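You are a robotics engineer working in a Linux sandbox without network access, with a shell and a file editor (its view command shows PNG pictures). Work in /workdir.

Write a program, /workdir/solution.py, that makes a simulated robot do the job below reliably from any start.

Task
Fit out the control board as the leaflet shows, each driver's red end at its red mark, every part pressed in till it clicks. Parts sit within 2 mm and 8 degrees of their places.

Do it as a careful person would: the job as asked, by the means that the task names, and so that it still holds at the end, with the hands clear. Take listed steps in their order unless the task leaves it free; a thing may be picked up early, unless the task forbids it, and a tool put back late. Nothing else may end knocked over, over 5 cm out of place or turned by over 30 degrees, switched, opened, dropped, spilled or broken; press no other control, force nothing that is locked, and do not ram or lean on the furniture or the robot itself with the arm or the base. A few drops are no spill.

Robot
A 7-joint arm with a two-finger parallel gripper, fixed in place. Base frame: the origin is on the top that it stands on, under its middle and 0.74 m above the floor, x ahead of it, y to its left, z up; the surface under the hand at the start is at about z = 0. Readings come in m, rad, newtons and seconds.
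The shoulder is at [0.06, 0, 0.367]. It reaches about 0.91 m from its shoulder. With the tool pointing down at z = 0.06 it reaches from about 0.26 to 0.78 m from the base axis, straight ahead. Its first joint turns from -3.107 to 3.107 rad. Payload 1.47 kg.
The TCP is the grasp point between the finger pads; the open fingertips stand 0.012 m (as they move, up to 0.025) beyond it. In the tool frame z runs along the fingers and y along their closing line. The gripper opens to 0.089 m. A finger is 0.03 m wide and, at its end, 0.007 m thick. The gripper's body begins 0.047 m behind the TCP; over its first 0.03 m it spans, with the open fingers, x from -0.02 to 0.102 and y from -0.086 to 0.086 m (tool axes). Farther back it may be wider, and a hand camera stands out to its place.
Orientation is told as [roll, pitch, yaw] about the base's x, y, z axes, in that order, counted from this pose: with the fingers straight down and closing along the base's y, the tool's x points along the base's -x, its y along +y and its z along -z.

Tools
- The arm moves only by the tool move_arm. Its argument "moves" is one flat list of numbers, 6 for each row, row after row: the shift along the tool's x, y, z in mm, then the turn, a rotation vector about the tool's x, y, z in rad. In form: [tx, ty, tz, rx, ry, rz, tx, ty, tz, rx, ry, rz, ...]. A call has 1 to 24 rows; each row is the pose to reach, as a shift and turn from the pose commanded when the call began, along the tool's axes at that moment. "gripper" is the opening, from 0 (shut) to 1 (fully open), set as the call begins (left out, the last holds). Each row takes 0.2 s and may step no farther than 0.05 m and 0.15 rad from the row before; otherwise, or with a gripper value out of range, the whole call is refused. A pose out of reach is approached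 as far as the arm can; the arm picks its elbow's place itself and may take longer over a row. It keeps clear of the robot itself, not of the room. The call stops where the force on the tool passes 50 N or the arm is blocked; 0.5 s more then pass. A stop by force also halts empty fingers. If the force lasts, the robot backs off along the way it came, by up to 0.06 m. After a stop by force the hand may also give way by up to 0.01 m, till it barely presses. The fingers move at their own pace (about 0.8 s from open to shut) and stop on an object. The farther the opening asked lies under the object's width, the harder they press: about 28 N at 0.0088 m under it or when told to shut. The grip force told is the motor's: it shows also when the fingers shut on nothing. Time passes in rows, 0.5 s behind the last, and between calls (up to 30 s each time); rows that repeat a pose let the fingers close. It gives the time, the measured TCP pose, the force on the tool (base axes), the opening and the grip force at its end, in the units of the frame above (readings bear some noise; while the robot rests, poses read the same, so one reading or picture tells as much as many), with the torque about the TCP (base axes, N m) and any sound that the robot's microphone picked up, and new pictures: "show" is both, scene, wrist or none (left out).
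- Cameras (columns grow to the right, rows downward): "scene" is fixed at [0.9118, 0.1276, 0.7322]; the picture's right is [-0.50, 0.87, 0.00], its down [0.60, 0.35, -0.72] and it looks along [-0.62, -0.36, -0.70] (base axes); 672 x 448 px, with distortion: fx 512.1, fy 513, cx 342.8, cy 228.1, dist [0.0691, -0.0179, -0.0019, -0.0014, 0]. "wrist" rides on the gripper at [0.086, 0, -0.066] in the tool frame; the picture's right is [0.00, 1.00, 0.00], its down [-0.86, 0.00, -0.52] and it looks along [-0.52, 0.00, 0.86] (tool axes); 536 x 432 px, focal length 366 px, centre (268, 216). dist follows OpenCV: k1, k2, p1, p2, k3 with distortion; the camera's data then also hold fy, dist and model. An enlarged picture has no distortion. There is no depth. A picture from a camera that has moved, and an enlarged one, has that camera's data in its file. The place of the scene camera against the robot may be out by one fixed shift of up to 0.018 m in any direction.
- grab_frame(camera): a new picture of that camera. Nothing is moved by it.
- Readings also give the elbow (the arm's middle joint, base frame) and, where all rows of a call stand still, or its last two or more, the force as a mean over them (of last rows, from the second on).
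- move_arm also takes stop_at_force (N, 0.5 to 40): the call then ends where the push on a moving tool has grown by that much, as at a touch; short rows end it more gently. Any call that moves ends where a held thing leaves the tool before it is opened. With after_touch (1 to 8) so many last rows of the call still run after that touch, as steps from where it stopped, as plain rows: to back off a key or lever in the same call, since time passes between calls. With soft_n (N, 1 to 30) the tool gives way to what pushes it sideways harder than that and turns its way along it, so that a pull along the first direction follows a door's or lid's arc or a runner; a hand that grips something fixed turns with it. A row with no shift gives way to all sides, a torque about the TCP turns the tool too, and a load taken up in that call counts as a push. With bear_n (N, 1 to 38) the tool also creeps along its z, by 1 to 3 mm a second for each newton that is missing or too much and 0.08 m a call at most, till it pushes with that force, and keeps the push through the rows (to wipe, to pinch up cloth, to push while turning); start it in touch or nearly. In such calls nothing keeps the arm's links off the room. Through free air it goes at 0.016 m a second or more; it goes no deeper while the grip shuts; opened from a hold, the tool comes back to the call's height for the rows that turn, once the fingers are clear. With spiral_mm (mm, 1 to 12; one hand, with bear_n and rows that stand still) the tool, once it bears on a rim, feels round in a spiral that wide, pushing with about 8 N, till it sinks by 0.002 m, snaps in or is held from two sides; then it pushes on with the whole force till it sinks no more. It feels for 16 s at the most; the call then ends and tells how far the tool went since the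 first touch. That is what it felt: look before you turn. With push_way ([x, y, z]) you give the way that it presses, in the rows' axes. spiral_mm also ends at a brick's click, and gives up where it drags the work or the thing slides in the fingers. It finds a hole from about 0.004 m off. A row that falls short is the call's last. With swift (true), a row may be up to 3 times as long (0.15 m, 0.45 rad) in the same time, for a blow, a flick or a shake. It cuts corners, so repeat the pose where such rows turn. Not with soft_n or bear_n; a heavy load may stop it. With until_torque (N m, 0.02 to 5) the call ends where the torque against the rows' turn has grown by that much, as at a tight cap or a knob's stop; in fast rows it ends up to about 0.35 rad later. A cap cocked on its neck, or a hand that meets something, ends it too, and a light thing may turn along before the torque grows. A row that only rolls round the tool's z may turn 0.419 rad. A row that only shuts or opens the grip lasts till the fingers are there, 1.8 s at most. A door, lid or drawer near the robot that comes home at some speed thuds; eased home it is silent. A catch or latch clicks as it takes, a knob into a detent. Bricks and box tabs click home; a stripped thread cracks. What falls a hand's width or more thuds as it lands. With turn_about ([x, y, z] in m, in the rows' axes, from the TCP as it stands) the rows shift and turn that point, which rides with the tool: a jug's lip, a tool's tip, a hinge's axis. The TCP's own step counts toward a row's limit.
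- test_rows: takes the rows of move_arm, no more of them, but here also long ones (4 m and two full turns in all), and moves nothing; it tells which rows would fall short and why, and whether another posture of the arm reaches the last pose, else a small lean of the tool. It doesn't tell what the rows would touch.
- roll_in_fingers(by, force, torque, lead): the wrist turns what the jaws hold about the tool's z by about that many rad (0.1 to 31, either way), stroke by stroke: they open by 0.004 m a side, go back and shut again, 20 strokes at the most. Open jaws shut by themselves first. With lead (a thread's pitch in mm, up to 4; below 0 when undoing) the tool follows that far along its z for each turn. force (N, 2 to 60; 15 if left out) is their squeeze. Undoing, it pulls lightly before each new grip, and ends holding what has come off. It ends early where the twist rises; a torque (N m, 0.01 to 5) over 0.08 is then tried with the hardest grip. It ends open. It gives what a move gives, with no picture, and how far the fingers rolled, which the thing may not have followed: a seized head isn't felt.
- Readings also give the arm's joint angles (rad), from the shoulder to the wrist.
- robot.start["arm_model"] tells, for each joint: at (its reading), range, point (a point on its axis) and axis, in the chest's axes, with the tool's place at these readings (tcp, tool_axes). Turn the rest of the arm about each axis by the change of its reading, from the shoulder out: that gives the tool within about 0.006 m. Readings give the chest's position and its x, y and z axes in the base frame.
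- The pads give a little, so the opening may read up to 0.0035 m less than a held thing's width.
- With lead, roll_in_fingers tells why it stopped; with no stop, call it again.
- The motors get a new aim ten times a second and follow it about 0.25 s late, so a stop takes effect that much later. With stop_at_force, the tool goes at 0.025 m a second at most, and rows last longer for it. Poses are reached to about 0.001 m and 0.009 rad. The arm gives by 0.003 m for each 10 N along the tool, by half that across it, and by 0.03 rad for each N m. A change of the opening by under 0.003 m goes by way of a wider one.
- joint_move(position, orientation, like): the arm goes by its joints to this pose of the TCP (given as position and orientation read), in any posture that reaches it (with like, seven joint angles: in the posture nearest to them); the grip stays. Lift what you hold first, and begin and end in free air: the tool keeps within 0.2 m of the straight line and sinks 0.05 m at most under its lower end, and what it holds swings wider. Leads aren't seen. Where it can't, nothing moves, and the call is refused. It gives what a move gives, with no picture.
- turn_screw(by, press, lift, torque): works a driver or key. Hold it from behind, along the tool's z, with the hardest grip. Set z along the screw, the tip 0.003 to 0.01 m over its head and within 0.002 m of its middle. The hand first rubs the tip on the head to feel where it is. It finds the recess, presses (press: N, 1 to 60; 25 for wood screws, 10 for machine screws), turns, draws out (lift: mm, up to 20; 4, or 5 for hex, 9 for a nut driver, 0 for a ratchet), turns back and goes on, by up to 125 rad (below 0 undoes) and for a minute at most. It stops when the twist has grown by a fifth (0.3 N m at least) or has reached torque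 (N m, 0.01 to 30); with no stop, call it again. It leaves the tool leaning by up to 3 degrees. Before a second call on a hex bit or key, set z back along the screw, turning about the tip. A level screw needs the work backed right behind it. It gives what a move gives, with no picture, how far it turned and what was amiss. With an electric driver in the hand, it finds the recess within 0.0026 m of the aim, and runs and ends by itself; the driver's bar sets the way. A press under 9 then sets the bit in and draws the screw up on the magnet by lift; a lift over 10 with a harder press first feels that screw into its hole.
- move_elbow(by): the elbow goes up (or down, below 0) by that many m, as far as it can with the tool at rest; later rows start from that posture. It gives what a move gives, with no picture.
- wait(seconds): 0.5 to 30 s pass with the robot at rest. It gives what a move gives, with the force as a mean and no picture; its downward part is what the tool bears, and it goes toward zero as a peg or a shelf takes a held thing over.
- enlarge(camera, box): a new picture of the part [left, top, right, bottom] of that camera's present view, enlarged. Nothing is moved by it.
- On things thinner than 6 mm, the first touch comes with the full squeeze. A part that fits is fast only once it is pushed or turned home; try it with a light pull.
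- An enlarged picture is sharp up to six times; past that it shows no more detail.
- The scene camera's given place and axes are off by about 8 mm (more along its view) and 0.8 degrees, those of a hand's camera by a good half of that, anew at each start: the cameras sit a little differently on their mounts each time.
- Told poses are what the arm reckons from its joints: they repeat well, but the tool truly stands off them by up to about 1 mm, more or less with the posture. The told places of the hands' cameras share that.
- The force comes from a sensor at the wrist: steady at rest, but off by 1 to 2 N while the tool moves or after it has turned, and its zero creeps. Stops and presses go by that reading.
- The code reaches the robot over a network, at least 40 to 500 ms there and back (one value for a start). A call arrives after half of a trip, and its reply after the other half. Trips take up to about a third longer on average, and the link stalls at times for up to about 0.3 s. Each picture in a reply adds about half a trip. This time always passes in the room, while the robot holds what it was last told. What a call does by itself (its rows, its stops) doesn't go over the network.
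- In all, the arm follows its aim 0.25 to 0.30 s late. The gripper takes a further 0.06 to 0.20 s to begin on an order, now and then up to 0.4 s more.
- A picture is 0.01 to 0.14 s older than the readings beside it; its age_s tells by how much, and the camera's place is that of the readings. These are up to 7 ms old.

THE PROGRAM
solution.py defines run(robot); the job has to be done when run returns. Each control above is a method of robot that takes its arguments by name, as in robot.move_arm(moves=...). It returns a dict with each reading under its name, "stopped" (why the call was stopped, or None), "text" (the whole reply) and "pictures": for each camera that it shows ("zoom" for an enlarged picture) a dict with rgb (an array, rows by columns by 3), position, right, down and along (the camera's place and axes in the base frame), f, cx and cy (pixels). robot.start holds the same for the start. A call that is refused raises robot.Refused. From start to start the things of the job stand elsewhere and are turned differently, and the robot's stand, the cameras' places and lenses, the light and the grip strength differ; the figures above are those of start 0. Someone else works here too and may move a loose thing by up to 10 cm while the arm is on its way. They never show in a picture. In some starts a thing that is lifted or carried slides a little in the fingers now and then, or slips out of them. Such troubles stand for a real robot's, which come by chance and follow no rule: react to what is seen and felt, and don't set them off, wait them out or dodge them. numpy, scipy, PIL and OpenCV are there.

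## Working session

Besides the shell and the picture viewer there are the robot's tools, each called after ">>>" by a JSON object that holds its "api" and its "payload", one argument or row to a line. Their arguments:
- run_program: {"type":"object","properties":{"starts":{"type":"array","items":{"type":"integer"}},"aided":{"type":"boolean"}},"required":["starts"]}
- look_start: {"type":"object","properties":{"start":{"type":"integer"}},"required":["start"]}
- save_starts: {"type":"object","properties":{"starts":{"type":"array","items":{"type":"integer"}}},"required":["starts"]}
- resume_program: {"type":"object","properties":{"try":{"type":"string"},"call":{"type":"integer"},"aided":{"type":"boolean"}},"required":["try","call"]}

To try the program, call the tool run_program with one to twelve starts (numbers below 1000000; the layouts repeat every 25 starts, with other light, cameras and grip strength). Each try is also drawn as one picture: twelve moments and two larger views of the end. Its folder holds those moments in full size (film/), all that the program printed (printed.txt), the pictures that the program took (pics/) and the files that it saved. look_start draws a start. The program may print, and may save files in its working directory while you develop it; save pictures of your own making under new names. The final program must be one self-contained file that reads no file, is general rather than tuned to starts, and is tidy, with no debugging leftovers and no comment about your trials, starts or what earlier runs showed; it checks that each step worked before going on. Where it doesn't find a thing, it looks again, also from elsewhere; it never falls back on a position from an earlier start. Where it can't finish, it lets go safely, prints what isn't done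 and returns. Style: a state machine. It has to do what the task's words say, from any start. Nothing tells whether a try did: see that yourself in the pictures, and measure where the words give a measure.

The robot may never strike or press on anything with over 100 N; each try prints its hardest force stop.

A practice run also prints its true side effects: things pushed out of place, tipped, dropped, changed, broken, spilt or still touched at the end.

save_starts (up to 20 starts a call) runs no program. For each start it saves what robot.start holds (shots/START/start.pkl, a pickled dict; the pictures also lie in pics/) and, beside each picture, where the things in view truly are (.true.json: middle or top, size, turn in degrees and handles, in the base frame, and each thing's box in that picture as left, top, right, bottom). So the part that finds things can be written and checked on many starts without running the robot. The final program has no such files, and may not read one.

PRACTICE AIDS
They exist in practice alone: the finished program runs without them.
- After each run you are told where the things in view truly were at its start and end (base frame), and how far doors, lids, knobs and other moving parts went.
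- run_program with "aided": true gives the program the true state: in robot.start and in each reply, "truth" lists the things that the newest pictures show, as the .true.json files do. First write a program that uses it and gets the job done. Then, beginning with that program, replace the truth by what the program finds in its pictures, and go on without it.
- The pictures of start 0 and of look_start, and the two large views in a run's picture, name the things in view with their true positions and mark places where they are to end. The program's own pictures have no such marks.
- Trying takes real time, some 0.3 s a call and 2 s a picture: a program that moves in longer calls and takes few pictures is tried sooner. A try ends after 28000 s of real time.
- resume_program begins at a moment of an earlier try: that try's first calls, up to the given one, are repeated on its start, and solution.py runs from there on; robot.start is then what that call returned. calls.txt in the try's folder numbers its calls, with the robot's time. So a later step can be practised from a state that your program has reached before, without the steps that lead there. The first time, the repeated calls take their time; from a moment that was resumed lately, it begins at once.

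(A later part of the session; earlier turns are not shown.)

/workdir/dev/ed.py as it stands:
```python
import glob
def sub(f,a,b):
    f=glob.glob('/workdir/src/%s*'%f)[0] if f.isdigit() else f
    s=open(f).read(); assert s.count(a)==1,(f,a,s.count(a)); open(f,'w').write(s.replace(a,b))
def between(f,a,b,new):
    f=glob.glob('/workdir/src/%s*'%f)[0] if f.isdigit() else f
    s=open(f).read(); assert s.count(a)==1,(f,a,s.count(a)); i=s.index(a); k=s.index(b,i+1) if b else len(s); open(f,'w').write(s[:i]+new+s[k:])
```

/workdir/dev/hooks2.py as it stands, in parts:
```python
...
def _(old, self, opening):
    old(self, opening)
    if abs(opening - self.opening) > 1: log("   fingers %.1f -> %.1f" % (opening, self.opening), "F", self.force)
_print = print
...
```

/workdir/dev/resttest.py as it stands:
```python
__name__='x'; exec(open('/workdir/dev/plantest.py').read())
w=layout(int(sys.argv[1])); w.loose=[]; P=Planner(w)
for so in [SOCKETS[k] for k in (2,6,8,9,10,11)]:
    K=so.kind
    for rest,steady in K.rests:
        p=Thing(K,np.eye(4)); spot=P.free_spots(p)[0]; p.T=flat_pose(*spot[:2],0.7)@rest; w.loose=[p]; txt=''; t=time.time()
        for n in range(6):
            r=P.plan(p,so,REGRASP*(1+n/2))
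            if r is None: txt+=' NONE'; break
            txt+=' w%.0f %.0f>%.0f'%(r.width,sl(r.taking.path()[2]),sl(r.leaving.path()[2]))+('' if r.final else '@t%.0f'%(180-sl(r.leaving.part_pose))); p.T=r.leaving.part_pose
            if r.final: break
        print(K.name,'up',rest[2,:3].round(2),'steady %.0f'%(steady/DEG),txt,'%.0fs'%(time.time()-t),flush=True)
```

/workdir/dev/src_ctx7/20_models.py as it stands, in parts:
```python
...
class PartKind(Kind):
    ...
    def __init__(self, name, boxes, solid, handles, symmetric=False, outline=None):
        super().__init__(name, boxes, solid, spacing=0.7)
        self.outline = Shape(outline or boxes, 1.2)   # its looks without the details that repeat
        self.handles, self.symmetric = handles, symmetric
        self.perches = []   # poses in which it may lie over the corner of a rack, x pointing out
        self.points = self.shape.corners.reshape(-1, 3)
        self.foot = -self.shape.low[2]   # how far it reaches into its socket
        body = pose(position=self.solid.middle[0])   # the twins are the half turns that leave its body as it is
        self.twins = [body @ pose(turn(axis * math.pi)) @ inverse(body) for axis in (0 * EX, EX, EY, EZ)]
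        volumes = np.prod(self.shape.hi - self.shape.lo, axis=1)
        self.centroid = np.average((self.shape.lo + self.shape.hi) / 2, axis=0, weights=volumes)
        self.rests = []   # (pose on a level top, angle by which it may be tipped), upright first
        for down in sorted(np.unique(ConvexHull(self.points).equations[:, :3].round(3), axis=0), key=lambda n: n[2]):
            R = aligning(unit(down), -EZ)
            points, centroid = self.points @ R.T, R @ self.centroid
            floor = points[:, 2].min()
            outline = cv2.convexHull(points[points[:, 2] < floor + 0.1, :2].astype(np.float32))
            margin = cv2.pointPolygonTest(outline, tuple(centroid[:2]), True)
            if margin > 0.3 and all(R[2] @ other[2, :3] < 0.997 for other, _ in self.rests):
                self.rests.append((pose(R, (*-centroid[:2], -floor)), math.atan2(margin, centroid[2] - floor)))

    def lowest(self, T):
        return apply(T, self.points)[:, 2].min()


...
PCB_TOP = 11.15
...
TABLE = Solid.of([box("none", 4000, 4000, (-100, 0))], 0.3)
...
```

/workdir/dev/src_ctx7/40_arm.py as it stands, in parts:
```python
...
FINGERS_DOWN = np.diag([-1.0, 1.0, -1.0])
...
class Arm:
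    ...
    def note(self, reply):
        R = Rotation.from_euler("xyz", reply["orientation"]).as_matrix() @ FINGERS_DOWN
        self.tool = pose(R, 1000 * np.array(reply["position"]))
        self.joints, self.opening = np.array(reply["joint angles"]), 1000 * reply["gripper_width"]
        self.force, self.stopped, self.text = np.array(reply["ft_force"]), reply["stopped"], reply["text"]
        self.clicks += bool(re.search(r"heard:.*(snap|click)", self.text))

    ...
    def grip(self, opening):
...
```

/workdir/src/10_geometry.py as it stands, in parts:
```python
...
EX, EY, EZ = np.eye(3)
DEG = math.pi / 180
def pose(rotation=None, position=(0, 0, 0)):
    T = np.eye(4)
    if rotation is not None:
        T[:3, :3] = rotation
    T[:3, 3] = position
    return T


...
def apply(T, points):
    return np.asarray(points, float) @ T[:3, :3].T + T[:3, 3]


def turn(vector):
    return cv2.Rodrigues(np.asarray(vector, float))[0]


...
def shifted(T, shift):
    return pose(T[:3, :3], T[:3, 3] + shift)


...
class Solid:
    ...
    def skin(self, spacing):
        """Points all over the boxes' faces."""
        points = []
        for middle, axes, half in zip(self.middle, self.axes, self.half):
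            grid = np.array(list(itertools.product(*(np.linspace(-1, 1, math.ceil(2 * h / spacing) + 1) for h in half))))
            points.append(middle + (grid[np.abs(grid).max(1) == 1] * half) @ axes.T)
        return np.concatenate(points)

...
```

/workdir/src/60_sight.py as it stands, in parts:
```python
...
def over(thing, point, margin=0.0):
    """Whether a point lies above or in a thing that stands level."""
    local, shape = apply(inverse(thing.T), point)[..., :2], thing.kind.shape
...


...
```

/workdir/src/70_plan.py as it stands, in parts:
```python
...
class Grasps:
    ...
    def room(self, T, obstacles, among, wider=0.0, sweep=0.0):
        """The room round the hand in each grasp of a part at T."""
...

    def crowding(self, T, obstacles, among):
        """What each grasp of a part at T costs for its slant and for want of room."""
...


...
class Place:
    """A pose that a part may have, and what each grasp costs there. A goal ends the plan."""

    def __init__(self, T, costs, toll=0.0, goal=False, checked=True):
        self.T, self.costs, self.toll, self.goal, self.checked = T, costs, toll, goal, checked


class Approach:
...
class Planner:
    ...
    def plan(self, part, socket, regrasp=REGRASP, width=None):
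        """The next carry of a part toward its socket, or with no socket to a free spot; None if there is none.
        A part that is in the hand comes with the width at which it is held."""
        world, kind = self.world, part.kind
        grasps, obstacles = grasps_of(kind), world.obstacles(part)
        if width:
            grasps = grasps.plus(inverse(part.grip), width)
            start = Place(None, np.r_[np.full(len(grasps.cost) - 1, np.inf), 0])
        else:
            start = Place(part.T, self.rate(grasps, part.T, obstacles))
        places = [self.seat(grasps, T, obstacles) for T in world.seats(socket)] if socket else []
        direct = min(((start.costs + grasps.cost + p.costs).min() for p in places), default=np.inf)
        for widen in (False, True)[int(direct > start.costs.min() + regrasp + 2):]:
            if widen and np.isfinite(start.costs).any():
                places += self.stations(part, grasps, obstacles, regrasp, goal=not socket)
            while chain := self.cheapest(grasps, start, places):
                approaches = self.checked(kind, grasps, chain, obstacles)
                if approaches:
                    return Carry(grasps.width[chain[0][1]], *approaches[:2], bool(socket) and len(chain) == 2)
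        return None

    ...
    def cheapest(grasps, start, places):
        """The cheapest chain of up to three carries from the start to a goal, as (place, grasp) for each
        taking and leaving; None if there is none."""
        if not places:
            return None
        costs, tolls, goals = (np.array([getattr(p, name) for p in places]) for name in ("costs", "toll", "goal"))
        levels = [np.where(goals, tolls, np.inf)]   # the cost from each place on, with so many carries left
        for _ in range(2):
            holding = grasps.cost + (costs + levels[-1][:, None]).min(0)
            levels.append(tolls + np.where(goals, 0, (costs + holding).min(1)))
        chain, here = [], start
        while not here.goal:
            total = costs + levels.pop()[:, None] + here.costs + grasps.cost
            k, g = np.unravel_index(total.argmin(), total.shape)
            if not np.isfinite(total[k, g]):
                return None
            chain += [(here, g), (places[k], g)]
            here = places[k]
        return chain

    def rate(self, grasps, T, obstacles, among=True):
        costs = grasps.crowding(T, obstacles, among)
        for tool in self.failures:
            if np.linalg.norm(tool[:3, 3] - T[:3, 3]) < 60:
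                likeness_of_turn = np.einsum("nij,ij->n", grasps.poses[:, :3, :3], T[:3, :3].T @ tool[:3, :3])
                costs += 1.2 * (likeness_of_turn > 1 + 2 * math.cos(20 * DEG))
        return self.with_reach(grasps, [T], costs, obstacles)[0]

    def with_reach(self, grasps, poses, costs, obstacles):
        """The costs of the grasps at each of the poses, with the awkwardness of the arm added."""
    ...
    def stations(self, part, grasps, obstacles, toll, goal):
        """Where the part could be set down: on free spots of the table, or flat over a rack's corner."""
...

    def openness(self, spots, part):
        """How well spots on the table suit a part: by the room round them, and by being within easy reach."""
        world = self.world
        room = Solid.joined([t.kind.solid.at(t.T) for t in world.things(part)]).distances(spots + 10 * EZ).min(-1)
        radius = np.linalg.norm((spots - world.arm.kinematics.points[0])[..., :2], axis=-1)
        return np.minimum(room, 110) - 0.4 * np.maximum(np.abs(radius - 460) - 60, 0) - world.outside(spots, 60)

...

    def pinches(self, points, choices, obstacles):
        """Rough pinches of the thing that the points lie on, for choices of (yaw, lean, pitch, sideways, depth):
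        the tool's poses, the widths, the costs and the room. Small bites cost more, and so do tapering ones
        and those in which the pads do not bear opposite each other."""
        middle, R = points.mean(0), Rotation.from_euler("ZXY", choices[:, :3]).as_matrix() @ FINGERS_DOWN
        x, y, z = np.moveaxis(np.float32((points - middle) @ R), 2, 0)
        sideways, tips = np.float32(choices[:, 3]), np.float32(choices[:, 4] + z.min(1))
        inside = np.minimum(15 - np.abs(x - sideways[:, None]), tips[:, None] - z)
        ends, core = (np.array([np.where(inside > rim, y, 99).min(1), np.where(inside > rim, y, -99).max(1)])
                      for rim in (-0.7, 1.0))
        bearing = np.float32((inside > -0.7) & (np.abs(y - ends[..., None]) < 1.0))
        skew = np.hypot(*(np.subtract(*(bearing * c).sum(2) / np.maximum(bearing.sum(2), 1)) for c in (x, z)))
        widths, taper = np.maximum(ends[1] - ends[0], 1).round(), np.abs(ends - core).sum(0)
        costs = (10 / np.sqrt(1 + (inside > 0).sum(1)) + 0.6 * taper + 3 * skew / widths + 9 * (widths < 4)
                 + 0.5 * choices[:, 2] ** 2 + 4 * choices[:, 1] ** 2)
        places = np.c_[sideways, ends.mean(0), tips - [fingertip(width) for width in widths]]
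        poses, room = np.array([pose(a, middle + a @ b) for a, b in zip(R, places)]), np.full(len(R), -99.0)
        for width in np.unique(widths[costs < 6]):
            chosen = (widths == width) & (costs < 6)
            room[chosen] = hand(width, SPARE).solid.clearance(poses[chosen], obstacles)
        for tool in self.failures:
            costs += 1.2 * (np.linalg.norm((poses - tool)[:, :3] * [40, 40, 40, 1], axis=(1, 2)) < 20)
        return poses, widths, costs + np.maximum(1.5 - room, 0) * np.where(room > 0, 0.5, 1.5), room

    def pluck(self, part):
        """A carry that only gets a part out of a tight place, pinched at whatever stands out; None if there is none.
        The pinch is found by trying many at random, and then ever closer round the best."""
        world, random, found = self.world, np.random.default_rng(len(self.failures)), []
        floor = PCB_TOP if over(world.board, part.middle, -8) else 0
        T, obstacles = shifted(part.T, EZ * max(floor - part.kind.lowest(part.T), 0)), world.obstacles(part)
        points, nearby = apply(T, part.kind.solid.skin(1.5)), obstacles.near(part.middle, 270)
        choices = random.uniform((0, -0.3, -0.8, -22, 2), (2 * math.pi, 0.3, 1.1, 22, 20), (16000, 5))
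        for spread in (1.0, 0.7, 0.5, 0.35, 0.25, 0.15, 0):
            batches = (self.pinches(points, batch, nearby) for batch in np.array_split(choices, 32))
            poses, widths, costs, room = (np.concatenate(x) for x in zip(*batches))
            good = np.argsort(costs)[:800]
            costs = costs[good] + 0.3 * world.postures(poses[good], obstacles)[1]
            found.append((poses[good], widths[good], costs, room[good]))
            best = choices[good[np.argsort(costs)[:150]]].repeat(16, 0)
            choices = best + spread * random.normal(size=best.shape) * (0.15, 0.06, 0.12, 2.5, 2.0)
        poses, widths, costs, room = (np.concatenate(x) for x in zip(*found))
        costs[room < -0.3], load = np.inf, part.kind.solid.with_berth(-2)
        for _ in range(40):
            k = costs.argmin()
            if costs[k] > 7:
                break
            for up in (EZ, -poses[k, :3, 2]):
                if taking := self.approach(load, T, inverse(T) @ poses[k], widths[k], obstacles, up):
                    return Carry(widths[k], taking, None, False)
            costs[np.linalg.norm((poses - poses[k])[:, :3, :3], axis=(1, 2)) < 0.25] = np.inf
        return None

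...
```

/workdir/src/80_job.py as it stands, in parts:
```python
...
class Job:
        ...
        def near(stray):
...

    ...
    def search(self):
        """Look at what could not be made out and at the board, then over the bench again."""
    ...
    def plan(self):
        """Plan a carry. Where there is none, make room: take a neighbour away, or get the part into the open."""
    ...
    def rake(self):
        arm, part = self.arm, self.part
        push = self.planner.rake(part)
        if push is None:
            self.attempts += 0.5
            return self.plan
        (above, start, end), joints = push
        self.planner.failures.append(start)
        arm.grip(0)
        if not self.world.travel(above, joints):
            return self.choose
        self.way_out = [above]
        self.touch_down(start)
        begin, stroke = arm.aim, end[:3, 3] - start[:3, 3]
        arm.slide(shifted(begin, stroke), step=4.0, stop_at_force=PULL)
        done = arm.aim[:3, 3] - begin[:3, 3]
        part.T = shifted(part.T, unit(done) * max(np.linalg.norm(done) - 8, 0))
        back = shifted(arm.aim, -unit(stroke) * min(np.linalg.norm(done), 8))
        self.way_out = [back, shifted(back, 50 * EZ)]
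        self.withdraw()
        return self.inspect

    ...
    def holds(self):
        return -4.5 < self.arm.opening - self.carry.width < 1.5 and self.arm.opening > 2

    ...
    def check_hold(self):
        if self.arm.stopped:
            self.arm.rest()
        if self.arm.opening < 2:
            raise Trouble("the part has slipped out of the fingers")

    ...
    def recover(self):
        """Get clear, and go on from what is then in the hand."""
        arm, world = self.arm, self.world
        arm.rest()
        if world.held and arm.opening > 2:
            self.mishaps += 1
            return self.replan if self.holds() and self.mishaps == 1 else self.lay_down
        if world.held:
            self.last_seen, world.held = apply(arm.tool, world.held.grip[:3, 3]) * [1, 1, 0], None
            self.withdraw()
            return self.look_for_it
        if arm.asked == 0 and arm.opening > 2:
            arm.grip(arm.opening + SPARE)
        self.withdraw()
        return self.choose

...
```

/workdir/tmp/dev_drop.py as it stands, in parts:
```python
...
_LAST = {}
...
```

```bash
cd /workdir; export OMP_NUM_THREADS=1 OPENBLAS_NUM_THREADS=1; head -c 900 runs/024_start12/calls.txt; grep -h "gripper_force" -r runs/00[4-9]*/printed.txt runs/01[0-2]*/printed.txt 2>/dev/null | head -5; cat > /tmp/e.py <<'E'
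exec(open('/workdir/dev/ed.py').read())
# A: tipped stations, four carries
sub('70','''    """A pose that a part may have, and what each grasp costs there. A goal ends the plan."""

    def __init__(self, T, costs, toll=0.0, goal=False, checked=True):
        self.T, self.costs, self.toll, self.goal, self.checked = T, costs, toll, goal, checked
''','''    """A pose that a part may have, and what each grasp costs there. A goal ends the plan.
    A part that is let go in a tipped pose falls back into its rest."""

    def __init__(self, T, costs, toll=0.0, goal=False, checked=True):
        self.T, self.costs, self.toll, self.goal, self.checked, self.rest = T, costs, toll, goal, checked, None
''')
between('70','''        for widen in (False, True)[int(direct''','''            while chain :=''','''        for widen in (0, 1, 2)[int(direct > start.costs.min() + regrasp + 2):1 + 2 * np.isfinite(start.costs).any()]:
            if widen == 1:
                places += self.stations(part, grasps, obstacles, regrasp, goal=not socket)
            if widen == 2:
                places += self.tipped(part.kind, grasps, places, obstacles)
''')
between('70','''        """The cheapest chain of up to three carries''','''    def rate(self''','''        """The cheapest chain of up to four carries from the start to a goal, as (place, grasp) for each
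        taking and leaving; None if there is none."""
        if not places:
            return None
        tolls, goals = np.array([p.toll for p in places]), np.array([p.goal for p in places])
        leaving, taking = np.float32([p.costs for p in places]), np.float32([(p.rest or p).costs for p in places])
        levels = [np.where(goals, tolls, np.inf)]   # the cost from each place on, with so many carries left
        for _ in range(3):
            holding = grasps.cost + (leaving + levels[-1][:, None]).min(0)
            levels.append(tolls + np.where(goals, 0, (taking + holding).min(1)))
        chain, here = [], start
        while not here.goal:
            total = leaving + levels.pop()[:, None] + here.costs + grasps.cost
            k, g = np.unravel_index(total.argmin(), total.shape)
            if not np.isfinite(total[k, g]):
                return None
            chain += [(here, g), (places[k], g)]
            here = places[k].rest or places[k]
        return chain

''')
sub('70','''    def openness(self''','''    def tipped(self, kind, grasps, stations, obstacles):
        """More stations: those on the table, with the part tipped no farther than it falls back from."""
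        places = []
        for (rest, steady), axis in itertools.product(kind.rests, (EX, -EX, EY, -EY)):
            level = [p for p in stations if p.toll and np.allclose(p.T[2], rest[2])]
            if level and steady > 15 * DEG and abs(rest[2, :3] @ axis) < 0.3:
                tip = pose(turn(axis * min(0.62 * steady, 20 * DEG)))
                poses = [shifted(p.T @ tip, -EZ * kind.lowest(p.T @ tip)) for p in level]
                rough = self.with_reach(grasps, poses, grasps.crowding(poses[0], TABLE, True) + 0.1, obstacles)
                for station, T, costs in zip(level, poses, rough):
                    places.append(Place(T, costs, station.toll + 0.3, station.goal, False))
                    places[-1].rest = station
        return places

    def openness(self''')
# C: alignment
sub('70','''    def pinches(self, points, choices, obstacles):
        """Rough pinches of the thing that the points lie on, for choices of (yaw, lean, pitch, sideways, depth):
        the tool's poses, the widths, the costs and the room. Small bites cost more, and so do tapering ones
        and those in which the pads do not bear opposite each other."""
        middle, R = points.mean(0), Rotation.from_euler("ZXY", choices[:, :3]).as_matrix() @ FINGERS_DOWN
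        x, y, z = np.moveaxis(np.float32((points - middle) @ R), 2, 0)
''','''    def pinches(self, kind, T, choices, obstacles):
        """Rough pinches of a part at T, for choices of (yaw, lean, pitch, sideways, depth): the tool's poses, the
        widths, the costs and the room. Small bites cost more, and so do tapering ones and those in which the pads
        do not bear on faces, or not opposite each other."""
        middle, R = apply(T, kind.shape.middle), Rotation.from_euler("ZXY", choices[:, :3]).as_matrix() @ FINGERS_DOWN
        x, y, z = np.moveaxis(np.float32((apply(T, kind.skin) - middle) @ R), 2, 0)
        askew = 1 - np.abs(R[:, :, 1] @ T[:3, :3]).max(1)
''')
sub('70','''3 * skew / widths + 9 * (widths < 4)
                 + 0.5''','''4 * skew / widths + 5 * askew
                 + 9 * (widths < 4) + 0.5''')
sub('70','''        points, nearby = apply(T, part.kind.solid.skin(1.5)), obstacles.near(part.middle, 270)
''','''        nearby = obstacles.near(part.middle, 270)
''')
sub('70','self.pinches(points, batch, nearby)','self.pinches(part.kind, T, batch, nearby)')
sub('20','''        self.points = self.shape.corners.reshape(-1, 3)
''','''        self.points, self.skin = self.shape.corners.reshape(-1, 3), self.solid.skin(1.5)
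''')
sub('70','''        floor = PCB_TOP if over(world.board, part.middle, -8) else 0
        T, obstacles = shifted(part.T, EZ * max(floor - part.kind.lowest(part.T), 0)), world.obstacles(part)
''','''        T, obstacles = self.grounded(part), world.obstacles(part)
''')
sub('70','''    def pinches(self''','''    def grounded(self, part):
        """A part's pose, raised to the table or the board if it was seen to be below that."""
        floor = PCB_TOP if over(self.world.board, part.middle, -8) and part.middle[2] > PCB_TOP else 0
        return shifted(part.T, EZ * max(floor - part.kind.lowest(part.T), 0))

    def pinches(self''')
# B: gentle squeeze
sub('40','''        self.clicks += bool(''','''        self.laden = self.opening > 2 and reply["gripper_force"] > 1.5   # the fingers press on something
        self.clicks += bool(''')
sub('80','''        arm.grip(0)
        if not self.holds():''','''        for opening in (0,) if carry.leaving else (carry.width - 1.8, carry.width - 5):   # a small bite must be gentle
            if not arm.laden:
                arm.grip(max(opening, 0))
        if not self.holds():''')
sub('80','''< 1.5 and self.arm.opening > 2''','''< 1.5 and self.arm.laden''')
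sub('80','''        if self.arm.opening < 2:
            raise''','''        if not self.arm.laden:
            raise''')
sub('80','''        if world.held and arm.opening > 2:''','''        if world.held and arm.laden:''')
sub('80','''        if arm.asked == 0 and arm.opening > 2:''','''        if arm.laden:''')
sub('/workdir/dev/hooks2.py','''(opening, self.opening), "F", self.force)''','''(opening, self.opening), "F", self.force, re.search(r"gripper_force: (\\S+)", self.text).group(1))''')
sub('/workdir/dev/hooks2.py','''if abs(opening - self.opening) > 1: log''','''if abs(opening - self.opening) > 1 or _LAST.get("state") == "grasp": log''')
E
python3 /tmp/e.py; python3 dev/resttest.py 20 | grep "driver\|narrow\|NONE"; grep -rh "gripper_force" runs/*/printed.txt | head -3; grep -n "gripper_force" -r dev/*.py | head
```

```text
1 1.6 s move_arm
2 4.2 s joint_move
3 7.1 s joint_move
4 7.1 s grab_frame
5 7.7 s enlarge
6 12.7 s joint_move
7 12.7 s grab_frame
8 15.2 s joint_move
9 15.3 s enlarge
10 17.5 s joint_move
11 17.6 s enlarge
12 21.0 s joint_move
13 21.1 s enlarge
14 23.5 s joint_move
15 23.6 s enlarge
16 27.2 s joint_move
17 27.3 s enlarge
18 29.8 s joint_move
19 29.9 s enlarge
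20 32.9 s joint_move
21 33.0 s grab_frame
22 33.6 s enlarge
23 37.5 s enlarge
24 40.2 s enlarge
25 42.7 s enlarge
26 46.1 s joint_move
27 46.2 s grab_frame
28 46.9 s enlarge
29 50.2 s enlarge
30 51.4 s enlarge
31 52.6 s enlarge
32 53.8 s enlarge
33 68.2 s joint_move
34 68.4 s grab_frame
35 69.0 s enlarge
36 70.4 s enlarge
37 73.3 s joint_move
38 73.4 s grab_frame
39 76.3 s joint_move
40 76.4 s grab_frame
41 76.9 s enlarge
42 82.9 s joint_move
43 82.9 s grab_frame
44 83.6 s enlarge
45 90.1 s joint_move
46 90.2 s grab_frame
47 90.8 s dict_keys(['stopped', 'text', 'time_s', 'position', 'orientation', 'ft_force', 'wrist_torque', 'gripper_width', 'gripper_force', 'joint angles', 'elbow', 'chest position', 'chest axes', 'truth', 'pictures', 'arm_model'])
gripper_force: 0.0
gripper_force: 0.0
gripper_force: 22.9
gripper_force: 0.1
axis driver up [0. 0. 1.] steady 28  w11 0>0 3s
axis driver up [-0.    0.99 -0.12] steady 21  w15 37>60@t0 w11 0>0 3s
axis driver up [ 0.99  0.   -0.16] steady 27  w14 62>38@t0 w11 0>0 3s
axis driver up [-0.99  0.   -0.16] steady 27  w14 62>38@t0 w11 0>0 3s
axis driver up [ 0.   -0.94 -0.35] steady 32  w15 25>45@t180 w15 23>61@t97 w11 67>30@t0 w11 0>0 9s
axis driver up [-0.  0. -1.] steady 28  w15 52>31@t97 w11 67>30@t0 w11 0>0 8s
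narrow plug up [0. 0. 1.] steady 12  w13 0>0 1s
narrow plug up [-0.57  0.54  0.62] steady 3  w13 52>0 0s
narrow plug up [0. 1. 0.] steady 31  w13 30>60@t0 w13 0>0 2s
narrow plug up [1. 0. 0.] steady 35  w15 30>60@t0 w13 0>0 2s
narrow plug up [ 0. -1.  0.] steady 32  w13 60>30@t0 w13 0>0 2s
narrow plug up [-1.  0.  0.] steady 34  w15 30>60@t0 w13 0>0 2s
narrow plug up [ 0.01  0.   -1.  ] steady 21  w13 8>63@t110 w13 12>8@t90 w13 68>23 6s
dict_keys(['stopped', 'text', 'time_s', 'position', 'orientation', 'ft_force', 'wrist_torque', 'gripper_width', 'gripper_force', 'joint angles', 'elbow', 'chest position', 'chest axes', 'truth', 'pictures', 'arm_model'])
gripper_force: 0.0
gripper_force: 0.0
dev/hooks2.py:38:    if abs(opening - self.opening) > 1 or _LAST.get("state") == "grasp": log("   fingers %.1f -> %.1f" % (opening, self.opening), "F", self.force, re.search(r"gripper_force: (\S+)", self.text).group(1))
```

```bash
cd /workdir && ls && wc -l src/*.py && cat build.sh && cat dev/hooks3.py && free -m
```

```text
__pycache__
build.sh
dev
pics
runs
shots
solution.py
src
start0
tmp
   207 src/10_geometry.py
   240 src/20_models.py
   359 src/30_vision.py
   160 src/40_arm.py
   120 src/50_world.py
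   383 src/60_sight.py
   361 src/70_plan.py
   477 src/80_job.py
  2307 total
#!/bin/bash
# usage: build.sh [extra dev file appended]
cat src/*.py $1 > solution.py; python3 -m py_compile solution.py && wc -l solution.py

_DROPPED = set(); _RNG = np.random.default_rng(int(os.getcwd().split("start")[-1]) if "start" in os.getcwd() else 0)
@hook(Job, "arrive")
def _(old, self):
    if self.socket in _DROPPED or _RNG.random() > 0.7:
        _DROPPED.add(self.socket); return old(self)
    _DROPPED.add(self.socket); arm = self.arm
    arm.slide(shifted(arm.aim, np.r_[_RNG.uniform(-25, 25, 2), 12])); self.way_out = []
    log("DEV DROP", self.socket.name, apply(inverse(self.world.board.T), arm.aim[:3, 3]))
    arm.grip(self.carry.width + 6); arm.grip(0)
    return self.bring
               total        used        free      shared  buff/cache   available
Mem:            3984         408        3433          13         419        3576
Swap:              0           0           0
```

```bash
cd /workdir && cat src/80_job.py
```

```text
# ----------------------------------------------------------------------------
# The job, as a state machine.
# ----------------------------------------------------------------------------

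TOUCH, PULL = 4.0, 9.0          # N that count as a touch, and as a light pull
PRESSES = (4, 7, 11, 15, 19, 24, 30)   # N with which a part is pressed, one after the other
# Where a part is tried beside its seat as seen: along the camera's line of sight, and across it.
POKES = np.array([(0, 0), (0, 0), (0.8, 0), (-0.8, 0), (0, 0.8), (0, -0.8), (1.6, 0), (-1.6, 0)])
LOOKING = 50.0                  # the opening at which the fingers leave the view free
MOST_ATTEMPTS, MOST_TROUBLES = 16, 50   # for one socket, and in all
SEARCH_DISTANCES = (330, 250, 430)


class Job:
    """Each state is a method that does its step, checks it and gives the next state."""

    def __init__(self, robot):
        self.arm = Arm(robot)
        self.world = World(self.arm)
        self.sight, self.planner = Sight(self.world), Planner(self.world)
        self.socket = self.part = self.carry = None
        self.goal = None         # the socket, or None while a part is only being put out of the way
        self.seat = self.bias = None   # where the held part is to go, and how far beside that it is aimed
        self.misjudged = 0.0     # by how much the held part has been felt to be lower than it is seen
        self.way_out = []        # poses by which the hand leaves where it is
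        self.last_seen = None    # where a part was before it went missing
        self.attempts = self.searches = self.carries = self.pokes = self.mishaps = self.troubles = 0
        self.given_up, self.stuck = [], []   # sockets, and places from which a part could not be got
        self.remedies = []       # for a part that cannot be grasped where it lies; they take turns

    def run(self):
        state = self.rise
        while state:
            try:
                state = state()
            except Exception as trouble:   # whatever it is, the hand has to be got clear
                print(f"Trouble: {trouble}.")
                self.troubles += 1
                if self.troubles > (MOST_TROUBLES + 5 if self.socket else 5):
                    state = self.report
                elif self.socket:
                    state = self.recover

    # Getting to know the bench

    def rise(self):
        arm = self.arm
        if not arm.slide(shifted(arm.aim, EZ * max(TALL + 60 - arm.aim[2, 3], 1))):
            arm.slide(shifted(arm.aim, -20 * unit(arm.aim[:3, 3] * [1, 1, 0])))
        return self.find_board

    def find_board(self):
        return self.find_leaflet if self.sight.find_board() else self.report

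    def find_leaflet(self):
        return self.calibrate if self.sight.find_leaflet() else self.report

    def calibrate(self):
        return self.survey if self.sight.calibrate() else self.report

    def survey(self):
        self.sight.survey(380, lambda: False)
        return self.choose

    # Choosing a part

    def candidates(self):
        return [p for p in self.world.loose if p.kind is self.socket.kind]

    def choose(self):
        world = self.world
        socket = next((s for s in SOCKETS if s not in world.seated and s not in self.given_up), None)
        if socket is None or self.troubles > MOST_TROUBLES:
            return self.finish
        if socket is not self.socket:
            self.socket, self.attempts, self.searches, self.carries, self.planner.failures = socket, 0, 0, 0, []
            self.remedies = [self.rake, self.pluck]
        if self.attempts >= MOST_ATTEMPTS:
            return self.give_up
        if not self.candidates():
            return self.search
        mouth = apply(world.board.T, socket.seat[:3, 3])
        self.part, self.goal = min(self.candidates(), key=lambda p: np.linalg.norm(p.middle - mouth)
                                   + 2000 * max(0.8 - p.match.support, 0)
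                                   + 1000 * any(np.linalg.norm(p.middle - place) < 10 for place in self.stuck)), socket
        if blocker := self.planner.covering(socket, self.part):
            self.part, self.goal = blocker, None
        return self.make_out if self.part in world.strays else self.inspect

    def look_round(self, thing, finished):
        """Look at a thing from other sides, till it is finished."""
        eyes = [apply(self.arm.tool, CAMERA[:3, 3])]
        while not finished() and len(eyes) < 3 and self.sight.look_at(thing.middle, shun=eyes, without=[thing]):
            eyes.append(apply(self.arm.tool, CAMERA[:3, 3]))
            self.sight.scan()

    def make_out(self):
        """Something unknown lies in the way into the socket. If no look tells what it is, touch has to."""
        world, middle = self.world, self.part.middle
        self.attempts += 1
        self.arm.grip(WIDEST)

        def near(stray):
            return np.linalg.norm(stray.middle - middle) < 25

        self.look_round(self.part, lambda: not any(map(near, world.strays)))
        world.strays = [s for s in world.strays if not near(s)]
        return self.choose

    def search(self):
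        """Look at what could not be made out and at the board, then over the bench again."""
        sight, kind = self.sight, self.socket.kind
        if self.searches == len(SEARCH_DISTANCES):
            return self.give_up
        self.arm.grip(WIDEST)
        if self.last_seen is not None and sight.look_at(self.last_seen, WIDE_VIEWS):
            sight.scan()
        for stray in [s for s in self.world.strays if kind in s.kind.kinds][:4]:
            self.look_round(stray, self.candidates)
        self.look_round(self.world.board, self.candidates)
        if not self.candidates():
            sight.survey(SEARCH_DISTANCES[self.searches], self.candidates, self.last_seen)
            self.searches += 1
        return self.choose

    def give_up(self):
        self.given_up.append(self.socket)
        return self.choose

    def inspect(self):
        """Take a close look at the part and at what lies round it."""
        part, sight = self.part, self.sight
        self.attempts += 1
        self.last_seen = part.middle
        self.arm.grip(max(self.arm.asked, LOOKING))
        eyes = []
        for _ in range(3):
            if not sight.look_at(self.last_seen, shun=eyes, without=[part]):
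                break
            eyes.append(apply(self.arm.tool, CAMERA[:3, 3]))
            found = [p for p in sight.scan(self.last_seen) if p.kind is part.kind]
            nearest = min(found, key=lambda p: np.linalg.norm(p.middle - self.last_seen), default=None)
            if nearest and np.linalg.norm(nearest.middle - self.last_seen) < 25:
                self.part = nearest
                return self.plan
            if part not in self.world.loose and not any(np.linalg.norm(s.middle - self.last_seen) < 25 for s in self.world.strays):
                break
        if part in self.world.loose:
            self.world.loose.remove(part)
        return self.choose

    def plan(self):
        """Plan a carry. Where there is none, make room: take a neighbour away, or get the part into the open."""
        if self.attempts > MOST_ATTEMPTS:
            return self.choose
        planner, part = self.planner, self.part
        self.carry = planner.plan(part, self.goal, REGRASP * (1 + self.carries / 2))
        if self.carry:
            return self.reach
        for other in planner.neighbours(part, self.goal):
            if planner.plan(other, None):
                self.part, self.goal = other, None
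                return self.inspect
        self.remedies.reverse()
        return self.remedies[-1]

    def pluck(self):
        self.carry = self.planner.pluck(self.part)
        if self.carry:
            return self.reach
        self.attempts += 1
        self.stuck.append(self.part.middle)
        return self.choose

    def rake(self):
        arm, part = self.arm, self.part
        push = self.planner.rake(part)
        if push is None:
            self.attempts += 0.5
            return self.plan
        (above, start, end), joints = push
        self.planner.failures.append(start)
        arm.grip(0)
        if not self.world.travel(above, joints):
            return self.choose
        self.way_out = [above]
        self.touch_down(start)
        begin, stroke = arm.aim, end[:3, 3] - start[:3, 3]
        arm.slide(shifted(begin, stroke), step=4.0, stop_at_force=PULL)
        done = arm.aim[:3, 3] - begin[:3, 3]
        part.T = shifted(part.T, unit(done) * max(np.linalg.norm(done) - 8, 0))
        back = shifted(arm.aim, -unit(stroke) * min(np.linalg.norm(done), 8))
        self.way_out = [back, shifted(back, 50 * EZ)]
        self.withdraw()
        return self.inspect

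    # Taking it

    def reach(self):
        arm, part, carry = self.arm, self.part, self.carry
        far, _, tool = carry.taking.path()
        arm.grip(carry.width + SPARE)
        if self.world.travel(far, carry.taking.joints):
            match = self.sight.refit(part, part.T, twist=0.03)
            if match.followed and np.linalg.norm(match.T[:3, 3] - part.T[:3, 3]) < 4:
                part.T = match.T
                return self.grasp
        self.planner.failures.append(tool)
        return self.choose

    def touch_down(self, *way):
        """Go along a way with care. A touch just short of its end is eased off, an earlier one is trouble."""
        arm = self.arm
        if not arm.slide(*way, step=5.0, stop_at_force=TOUCH):
            arm.slide(shifted(arm.aim, 0.6 * EZ))
        if np.linalg.norm(arm.aim[:3, 3] - way[-1][:3, 3]) > 2.5:
            self.planner.failures.append(way[-1])
            raise Trouble("the hand met something on its way")

    def grasp(self):
        arm, world, part, carry = self.arm, self.world, self.part, self.carry
        far, near, tool = carry.taking.path(part.T if carry.leaving else None)
        self.way_out = [near, far]
        self.touch_down(far, near, tool)
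        match = self.sight.refit(part, part.T)
        if match.quality < 0.3 and not match.followed:
            raise Trouble("the part is no longer between the fingers")
        part.grip = inverse(arm.tool) @ (match.T if match.followed else part.T)
        for opening in (0,) if carry.leaving else (carry.width - 1.8, carry.width - 5):   # a small bite must be gentle
            if not arm.laden:
                arm.grip(max(opening, 0))
        if not self.holds():
            self.planner.failures.append(tool)
            raise Trouble("the fingers did not close on the part")
        world.loose.remove(part)
        world.held, self.mishaps = part, 0
        return self.lift

    def lift(self):
        """Raise the part with a light pull. One that is fast in its own socket is left there."""
        arm, world, part = self.arm, self.world, self.part
        self.carries += 1
        if not arm.slide(self.way_out[0], step=3.0, stop_at_force=PULL) and self.holds():
            if self.goal and any(is_home(part.T, seat) for seat in world.seats(self.goal)):
                self.seat = part.T
                return self.release
            if not arm.slide(self.way_out[0], step=3.0, stop_at_force=2 * PULL):
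                self.planner.failures.append(arm.aim)
                world.loose.append(self.let_go())
                raise Trouble("the part is caught")
        self.withdraw()
        if self.carry.leaving:
            return self.bring
        self.planner.failures.append(self.carry.taking.path()[2])
        return self.lay_down

    def holds(self):
        return -4.5 < self.arm.opening - self.carry.width < 1.5 and self.arm.laden

    def withdraw(self):
        if self.way_out:
            way, self.way_out = self.way_out, []
            self.arm.slide(*way, step=10.0)

    def check_hold(self):
        if self.arm.stopped:
            self.arm.rest()
        if not self.arm.laden:
            raise Trouble("the part has slipped out of the fingers")

    def after_slip(self, shift=1.5, twist=3 * DEG):
        """Measure how the part sits in the hand. Gives the state that deals with a slip, if there was one."""
        self.check_hold()
        if not self.holds() or not self.sight.measure_grip():
            return self.lay_down
        slip = difference(self.part.grip, inverse(self.carry.leaving.grasp))
        return self.replan if np.linalg.norm(slip[:3]) > shift or np.linalg.norm(slip[3:]) > twist else None

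    def bring(self):
        carry = self.carry
        if state := self.after_slip():
            return state
        if not self.world.travel(carry.leaving.path()[0], carry.leaving.joints):
            self.planner.failures.append(carry.leaving.path()[2])
            return self.replan
        if state := self.after_slip():
            return state
        carry.leaving.grasp = inverse(self.part.grip)
        far, near, _ = carry.leaving.path()
        self.way_out = [near, far]
        return self.arrive if carry.final else self.set_down

    def replan(self):
        """Plan on from the way that the part really sits in the hand."""
        self.withdraw()
        self.attempts += 0.5
        if self.attempts > MOST_ATTEMPTS:
            return self.lay_down
        for goal in dict.fromkeys((self.goal, None)):
            if carry := self.planner.plan(self.part, goal, REGRASP * (1 + self.carries / 2), self.carry.width):
                self.carry = carry
                return self.bring
        return self.lay_down

    def set_down(self):
        far, near, tool = self.carry.leaving.path()
        self.touch_down(far, near, shifted(tool, 3 * EZ))
        self.arm.slide(shifted(tool, -3 * EZ), step=0.5, stop_at_force=2.0)
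        self.world.loose.append(self.let_go())
        self.withdraw()
        return self.inspect if self.goal else self.choose

    def lay_down(self):
        """Put the part on an open spot just as it sits in the hand, to be found anew."""
        arm, world = self.arm, self.world
        self.withdraw()
        self.check_hold()
        poses = np.array([flat_pose(x, y, yaw, 150) @ pose(FINGERS_DOWN) for x, y, _ in self.planner.free_spots(self.part)
                          for yaw in np.arange(8) * math.pi / 4])
        joints, cost = self.sight.rate_viewpoints(poses)
        if not any(np.isfinite(cost[k]) and world.travel(poses[k], joints[k]) for k in np.argsort(cost)[:6]):
            raise Trouble("there is no free way for the part")
        self.check_hold()
        self.way_out, self.last_seen = [arm.aim], arm.aim[:3, 3] * [1, 1, 0]
        arm.slide(shifted(arm.aim, EZ * (fingertip(arm.opening) + 1 - arm.aim[2, 3])), step=1.5, stop_at_force=2.5)
        self.let_go()
        self.withdraw()
        return self.look_for_it

    def let_go(self):
        part, self.world.held = self.world.held, None
        part.T = self.arm.tool @ part.grip
        self.arm.grip(max(self.carry.width, self.arm.opening) + SPARE)
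        return part

    # Fitting it

    def sight_seat(self):
        """The part's seat as the camera has it from here."""
        return self.sight.board_from_here(self.socket) @ inverse(self.world.board.T) @ self.carry.leaving.part_pose

    def hover(self, gap):
        """Go to where the part's foot is so far above the socket."""
        arm = self.arm
        goal = shifted(self.seat, (self.part.kind.foot + gap) * EZ + self.bias) @ inverse(self.part.grip)
        lag = difference(arm.aim, arm.tool)
        if not arm.slide(nudged(goal, 0.5 * lag * [1, 1, 0, 1, 1, 1]), step=2.0, stop_at_force=TOUCH):
            arm.slide(shifted(arm.aim, EZ))

    def arrive(self):
        far, near, _ = self.carry.leaving.path()
        self.bias, self.misjudged, self.pokes = np.zeros(3), 0.0, 0
        self.touch_down(far, shifted(near, 2 * EZ))
        self.seat = self.sight_seat()
        self.hover(3.0)
        return self.align

    def align(self):
        """Bring the part's foot just over the socket's mouth, by sight."""
        arm, part = self.arm, self.part
        self.seat = self.sight_seat()
        for _ in range(4):
            if state := self.after_slip(3.0, 6 * DEG):
                return state
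            miss = difference(arm.tool @ part.grip, shifted(self.seat, self.bias))
            beside = (miss[:3] + part.kind.foot * np.cross(EZ, miss[3:]))[:2]
            if np.linalg.norm(beside) < 0.4 and np.linalg.norm(miss[3:]) < 1.5 * DEG:
                break
            self.hover(2.0)
        return self.press

    def press(self):
        """Lower the part into its socket and press ever harder as long as it yields, till it clicks."""
        arm, part, clicks = self.arm, self.part, self.arm.clicks
        home = shifted(arm.aim, EZ * ((self.seat - arm.tool @ part.grip)[2, 3] + self.misjudged))

        def push(force):
            arm.slide(shifted(home, -EZ * (1.5 + GIVE * force)), step=0.6, stop_at_force=force)

        for force in PRESSES:
            push(force)
            if arm.clicks > clicks:
                push(PULL)
                return self.release
            sunk = part.kind.foot - (arm.aim - home)[2, 3]
            pushed_aside = np.linalg.norm((arm.tool - home)[:2, 3]) > 2.0
            if (force > TOUCH and sunk < 0.12 * force - 0.4) or pushed_aside or not arm.stopped or not self.holds():
                break
        return self.feel

    def feel(self):
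        """The part has not clicked. If it stands on the rim its height is known, and so the aim can be bettered."""
        arm, part = self.arm, self.part
        self.pokes += 1
        self.after_slip()
        self.seat, T = self.sight_seat(), arm.tool @ part.grip
        ray, height = T[:3, 3] - apply(arm.tool, CAMERA[:3, 3]), T[2, 3] - self.seat[2, 3] - part.kind.foot
        if -1.5 < height < 3:
            self.misjudged = 0.8 * height
        lifted = arm.slide(shifted(arm.aim, EZ * max(2 + self.misjudged - height, 1)), step=1.0, stop_at_force=PULL)
        if not lifted and is_home(T, self.seat):
            return self.release
        if self.pokes == len(POKES):
            self.planner.failures.append(self.carry.leaving.path()[2])
            return self.lay_down
        self.bias = self.misjudged * ray / ray[2] + turn(EZ * heading(ray))[:, :2] @ POKES[self.pokes]
        self.hover(2.0)
        return self.align

    def release(self):
        """Let go, and see that the part sits in its place."""
        part, world, sight = self.let_go(), self.world, self.sight
        self.withdraw()
        part.T = min(world.seats(self.socket), key=lambda T: np.linalg.norm(difference(T, self.seat)[3:]))
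        world.seated[self.socket], eyes = part, []
        for _ in range(3):
            match = sight.refit(part, part.T)
            if match.followed and is_home(match.T, part.T):
                return self.choose
            eyes.append(apply(self.arm.tool, CAMERA[:3, 3]))
            sight.look_at(part.middle, shun=eyes, without=[part])
        del world.seated[self.socket]
        self.last_seen = part.middle
        return self.look_for_it

    # When things go wrong, and at the end

    def recover(self):
        """Get clear, and go on from what is then in the hand."""
        arm, world = self.arm, self.world
        arm.rest()
        if world.held and arm.laden:
            self.mishaps += 1
            return self.replan if self.holds() and self.mishaps == 1 else self.lay_down
        if world.held:
            self.last_seen, world.held = apply(arm.tool, world.held.grip[:3, 3]) * [1, 1, 0], None
            self.withdraw()
            return self.look_for_it
        if arm.laden:
            arm.grip(arm.opening + SPARE)
        self.withdraw()
        return self.choose

    def look_for_it(self):
        """See where a part has come to lie that left the hand, and whether anything lies on the board."""
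        board = self.world.board.middle
        self.attempts += 1
        self.arm.grip(WIDEST)
        for point in [self.last_seen, board][:1 + (np.linalg.norm(self.last_seen - board) > 70)]:
            if self.sight.look_at(point, WIDE_VIEWS):
                self.sight.scan()
        return self.choose

    def finish(self):
        """Raise the hand well clear."""
        arm = self.arm
        joints = self.world.aloft(arm.joints)[-1]
        self.world.travel(arm.kinematics.forward(joints[None])[0][0], joints)
        return self.report

    def report(self):
        if self.world.held:
            self.arm.slide(shifted(self.arm.aim, -EZ * self.arm.aim[2, 3]), step=1.5, stop_at_force=2.5)
            self.let_go()
            self.arm.slide(shifted(self.arm.aim, 50 * EZ))
        missing = [s.name for s in SOCKETS if s not in self.world.seated]
        print(f"Not done: {', '.join(missing)}." if missing else "All parts are fitted.")


def is_home(T, seat):
    miss = difference(T, seat)
    return np.linalg.norm(miss[:2]) < 2.0 and abs(miss[2]) < 2.0 and np.linalg.norm(miss[3:]) < 8 * DEG


def run(robot):
    Job(robot).run()
```

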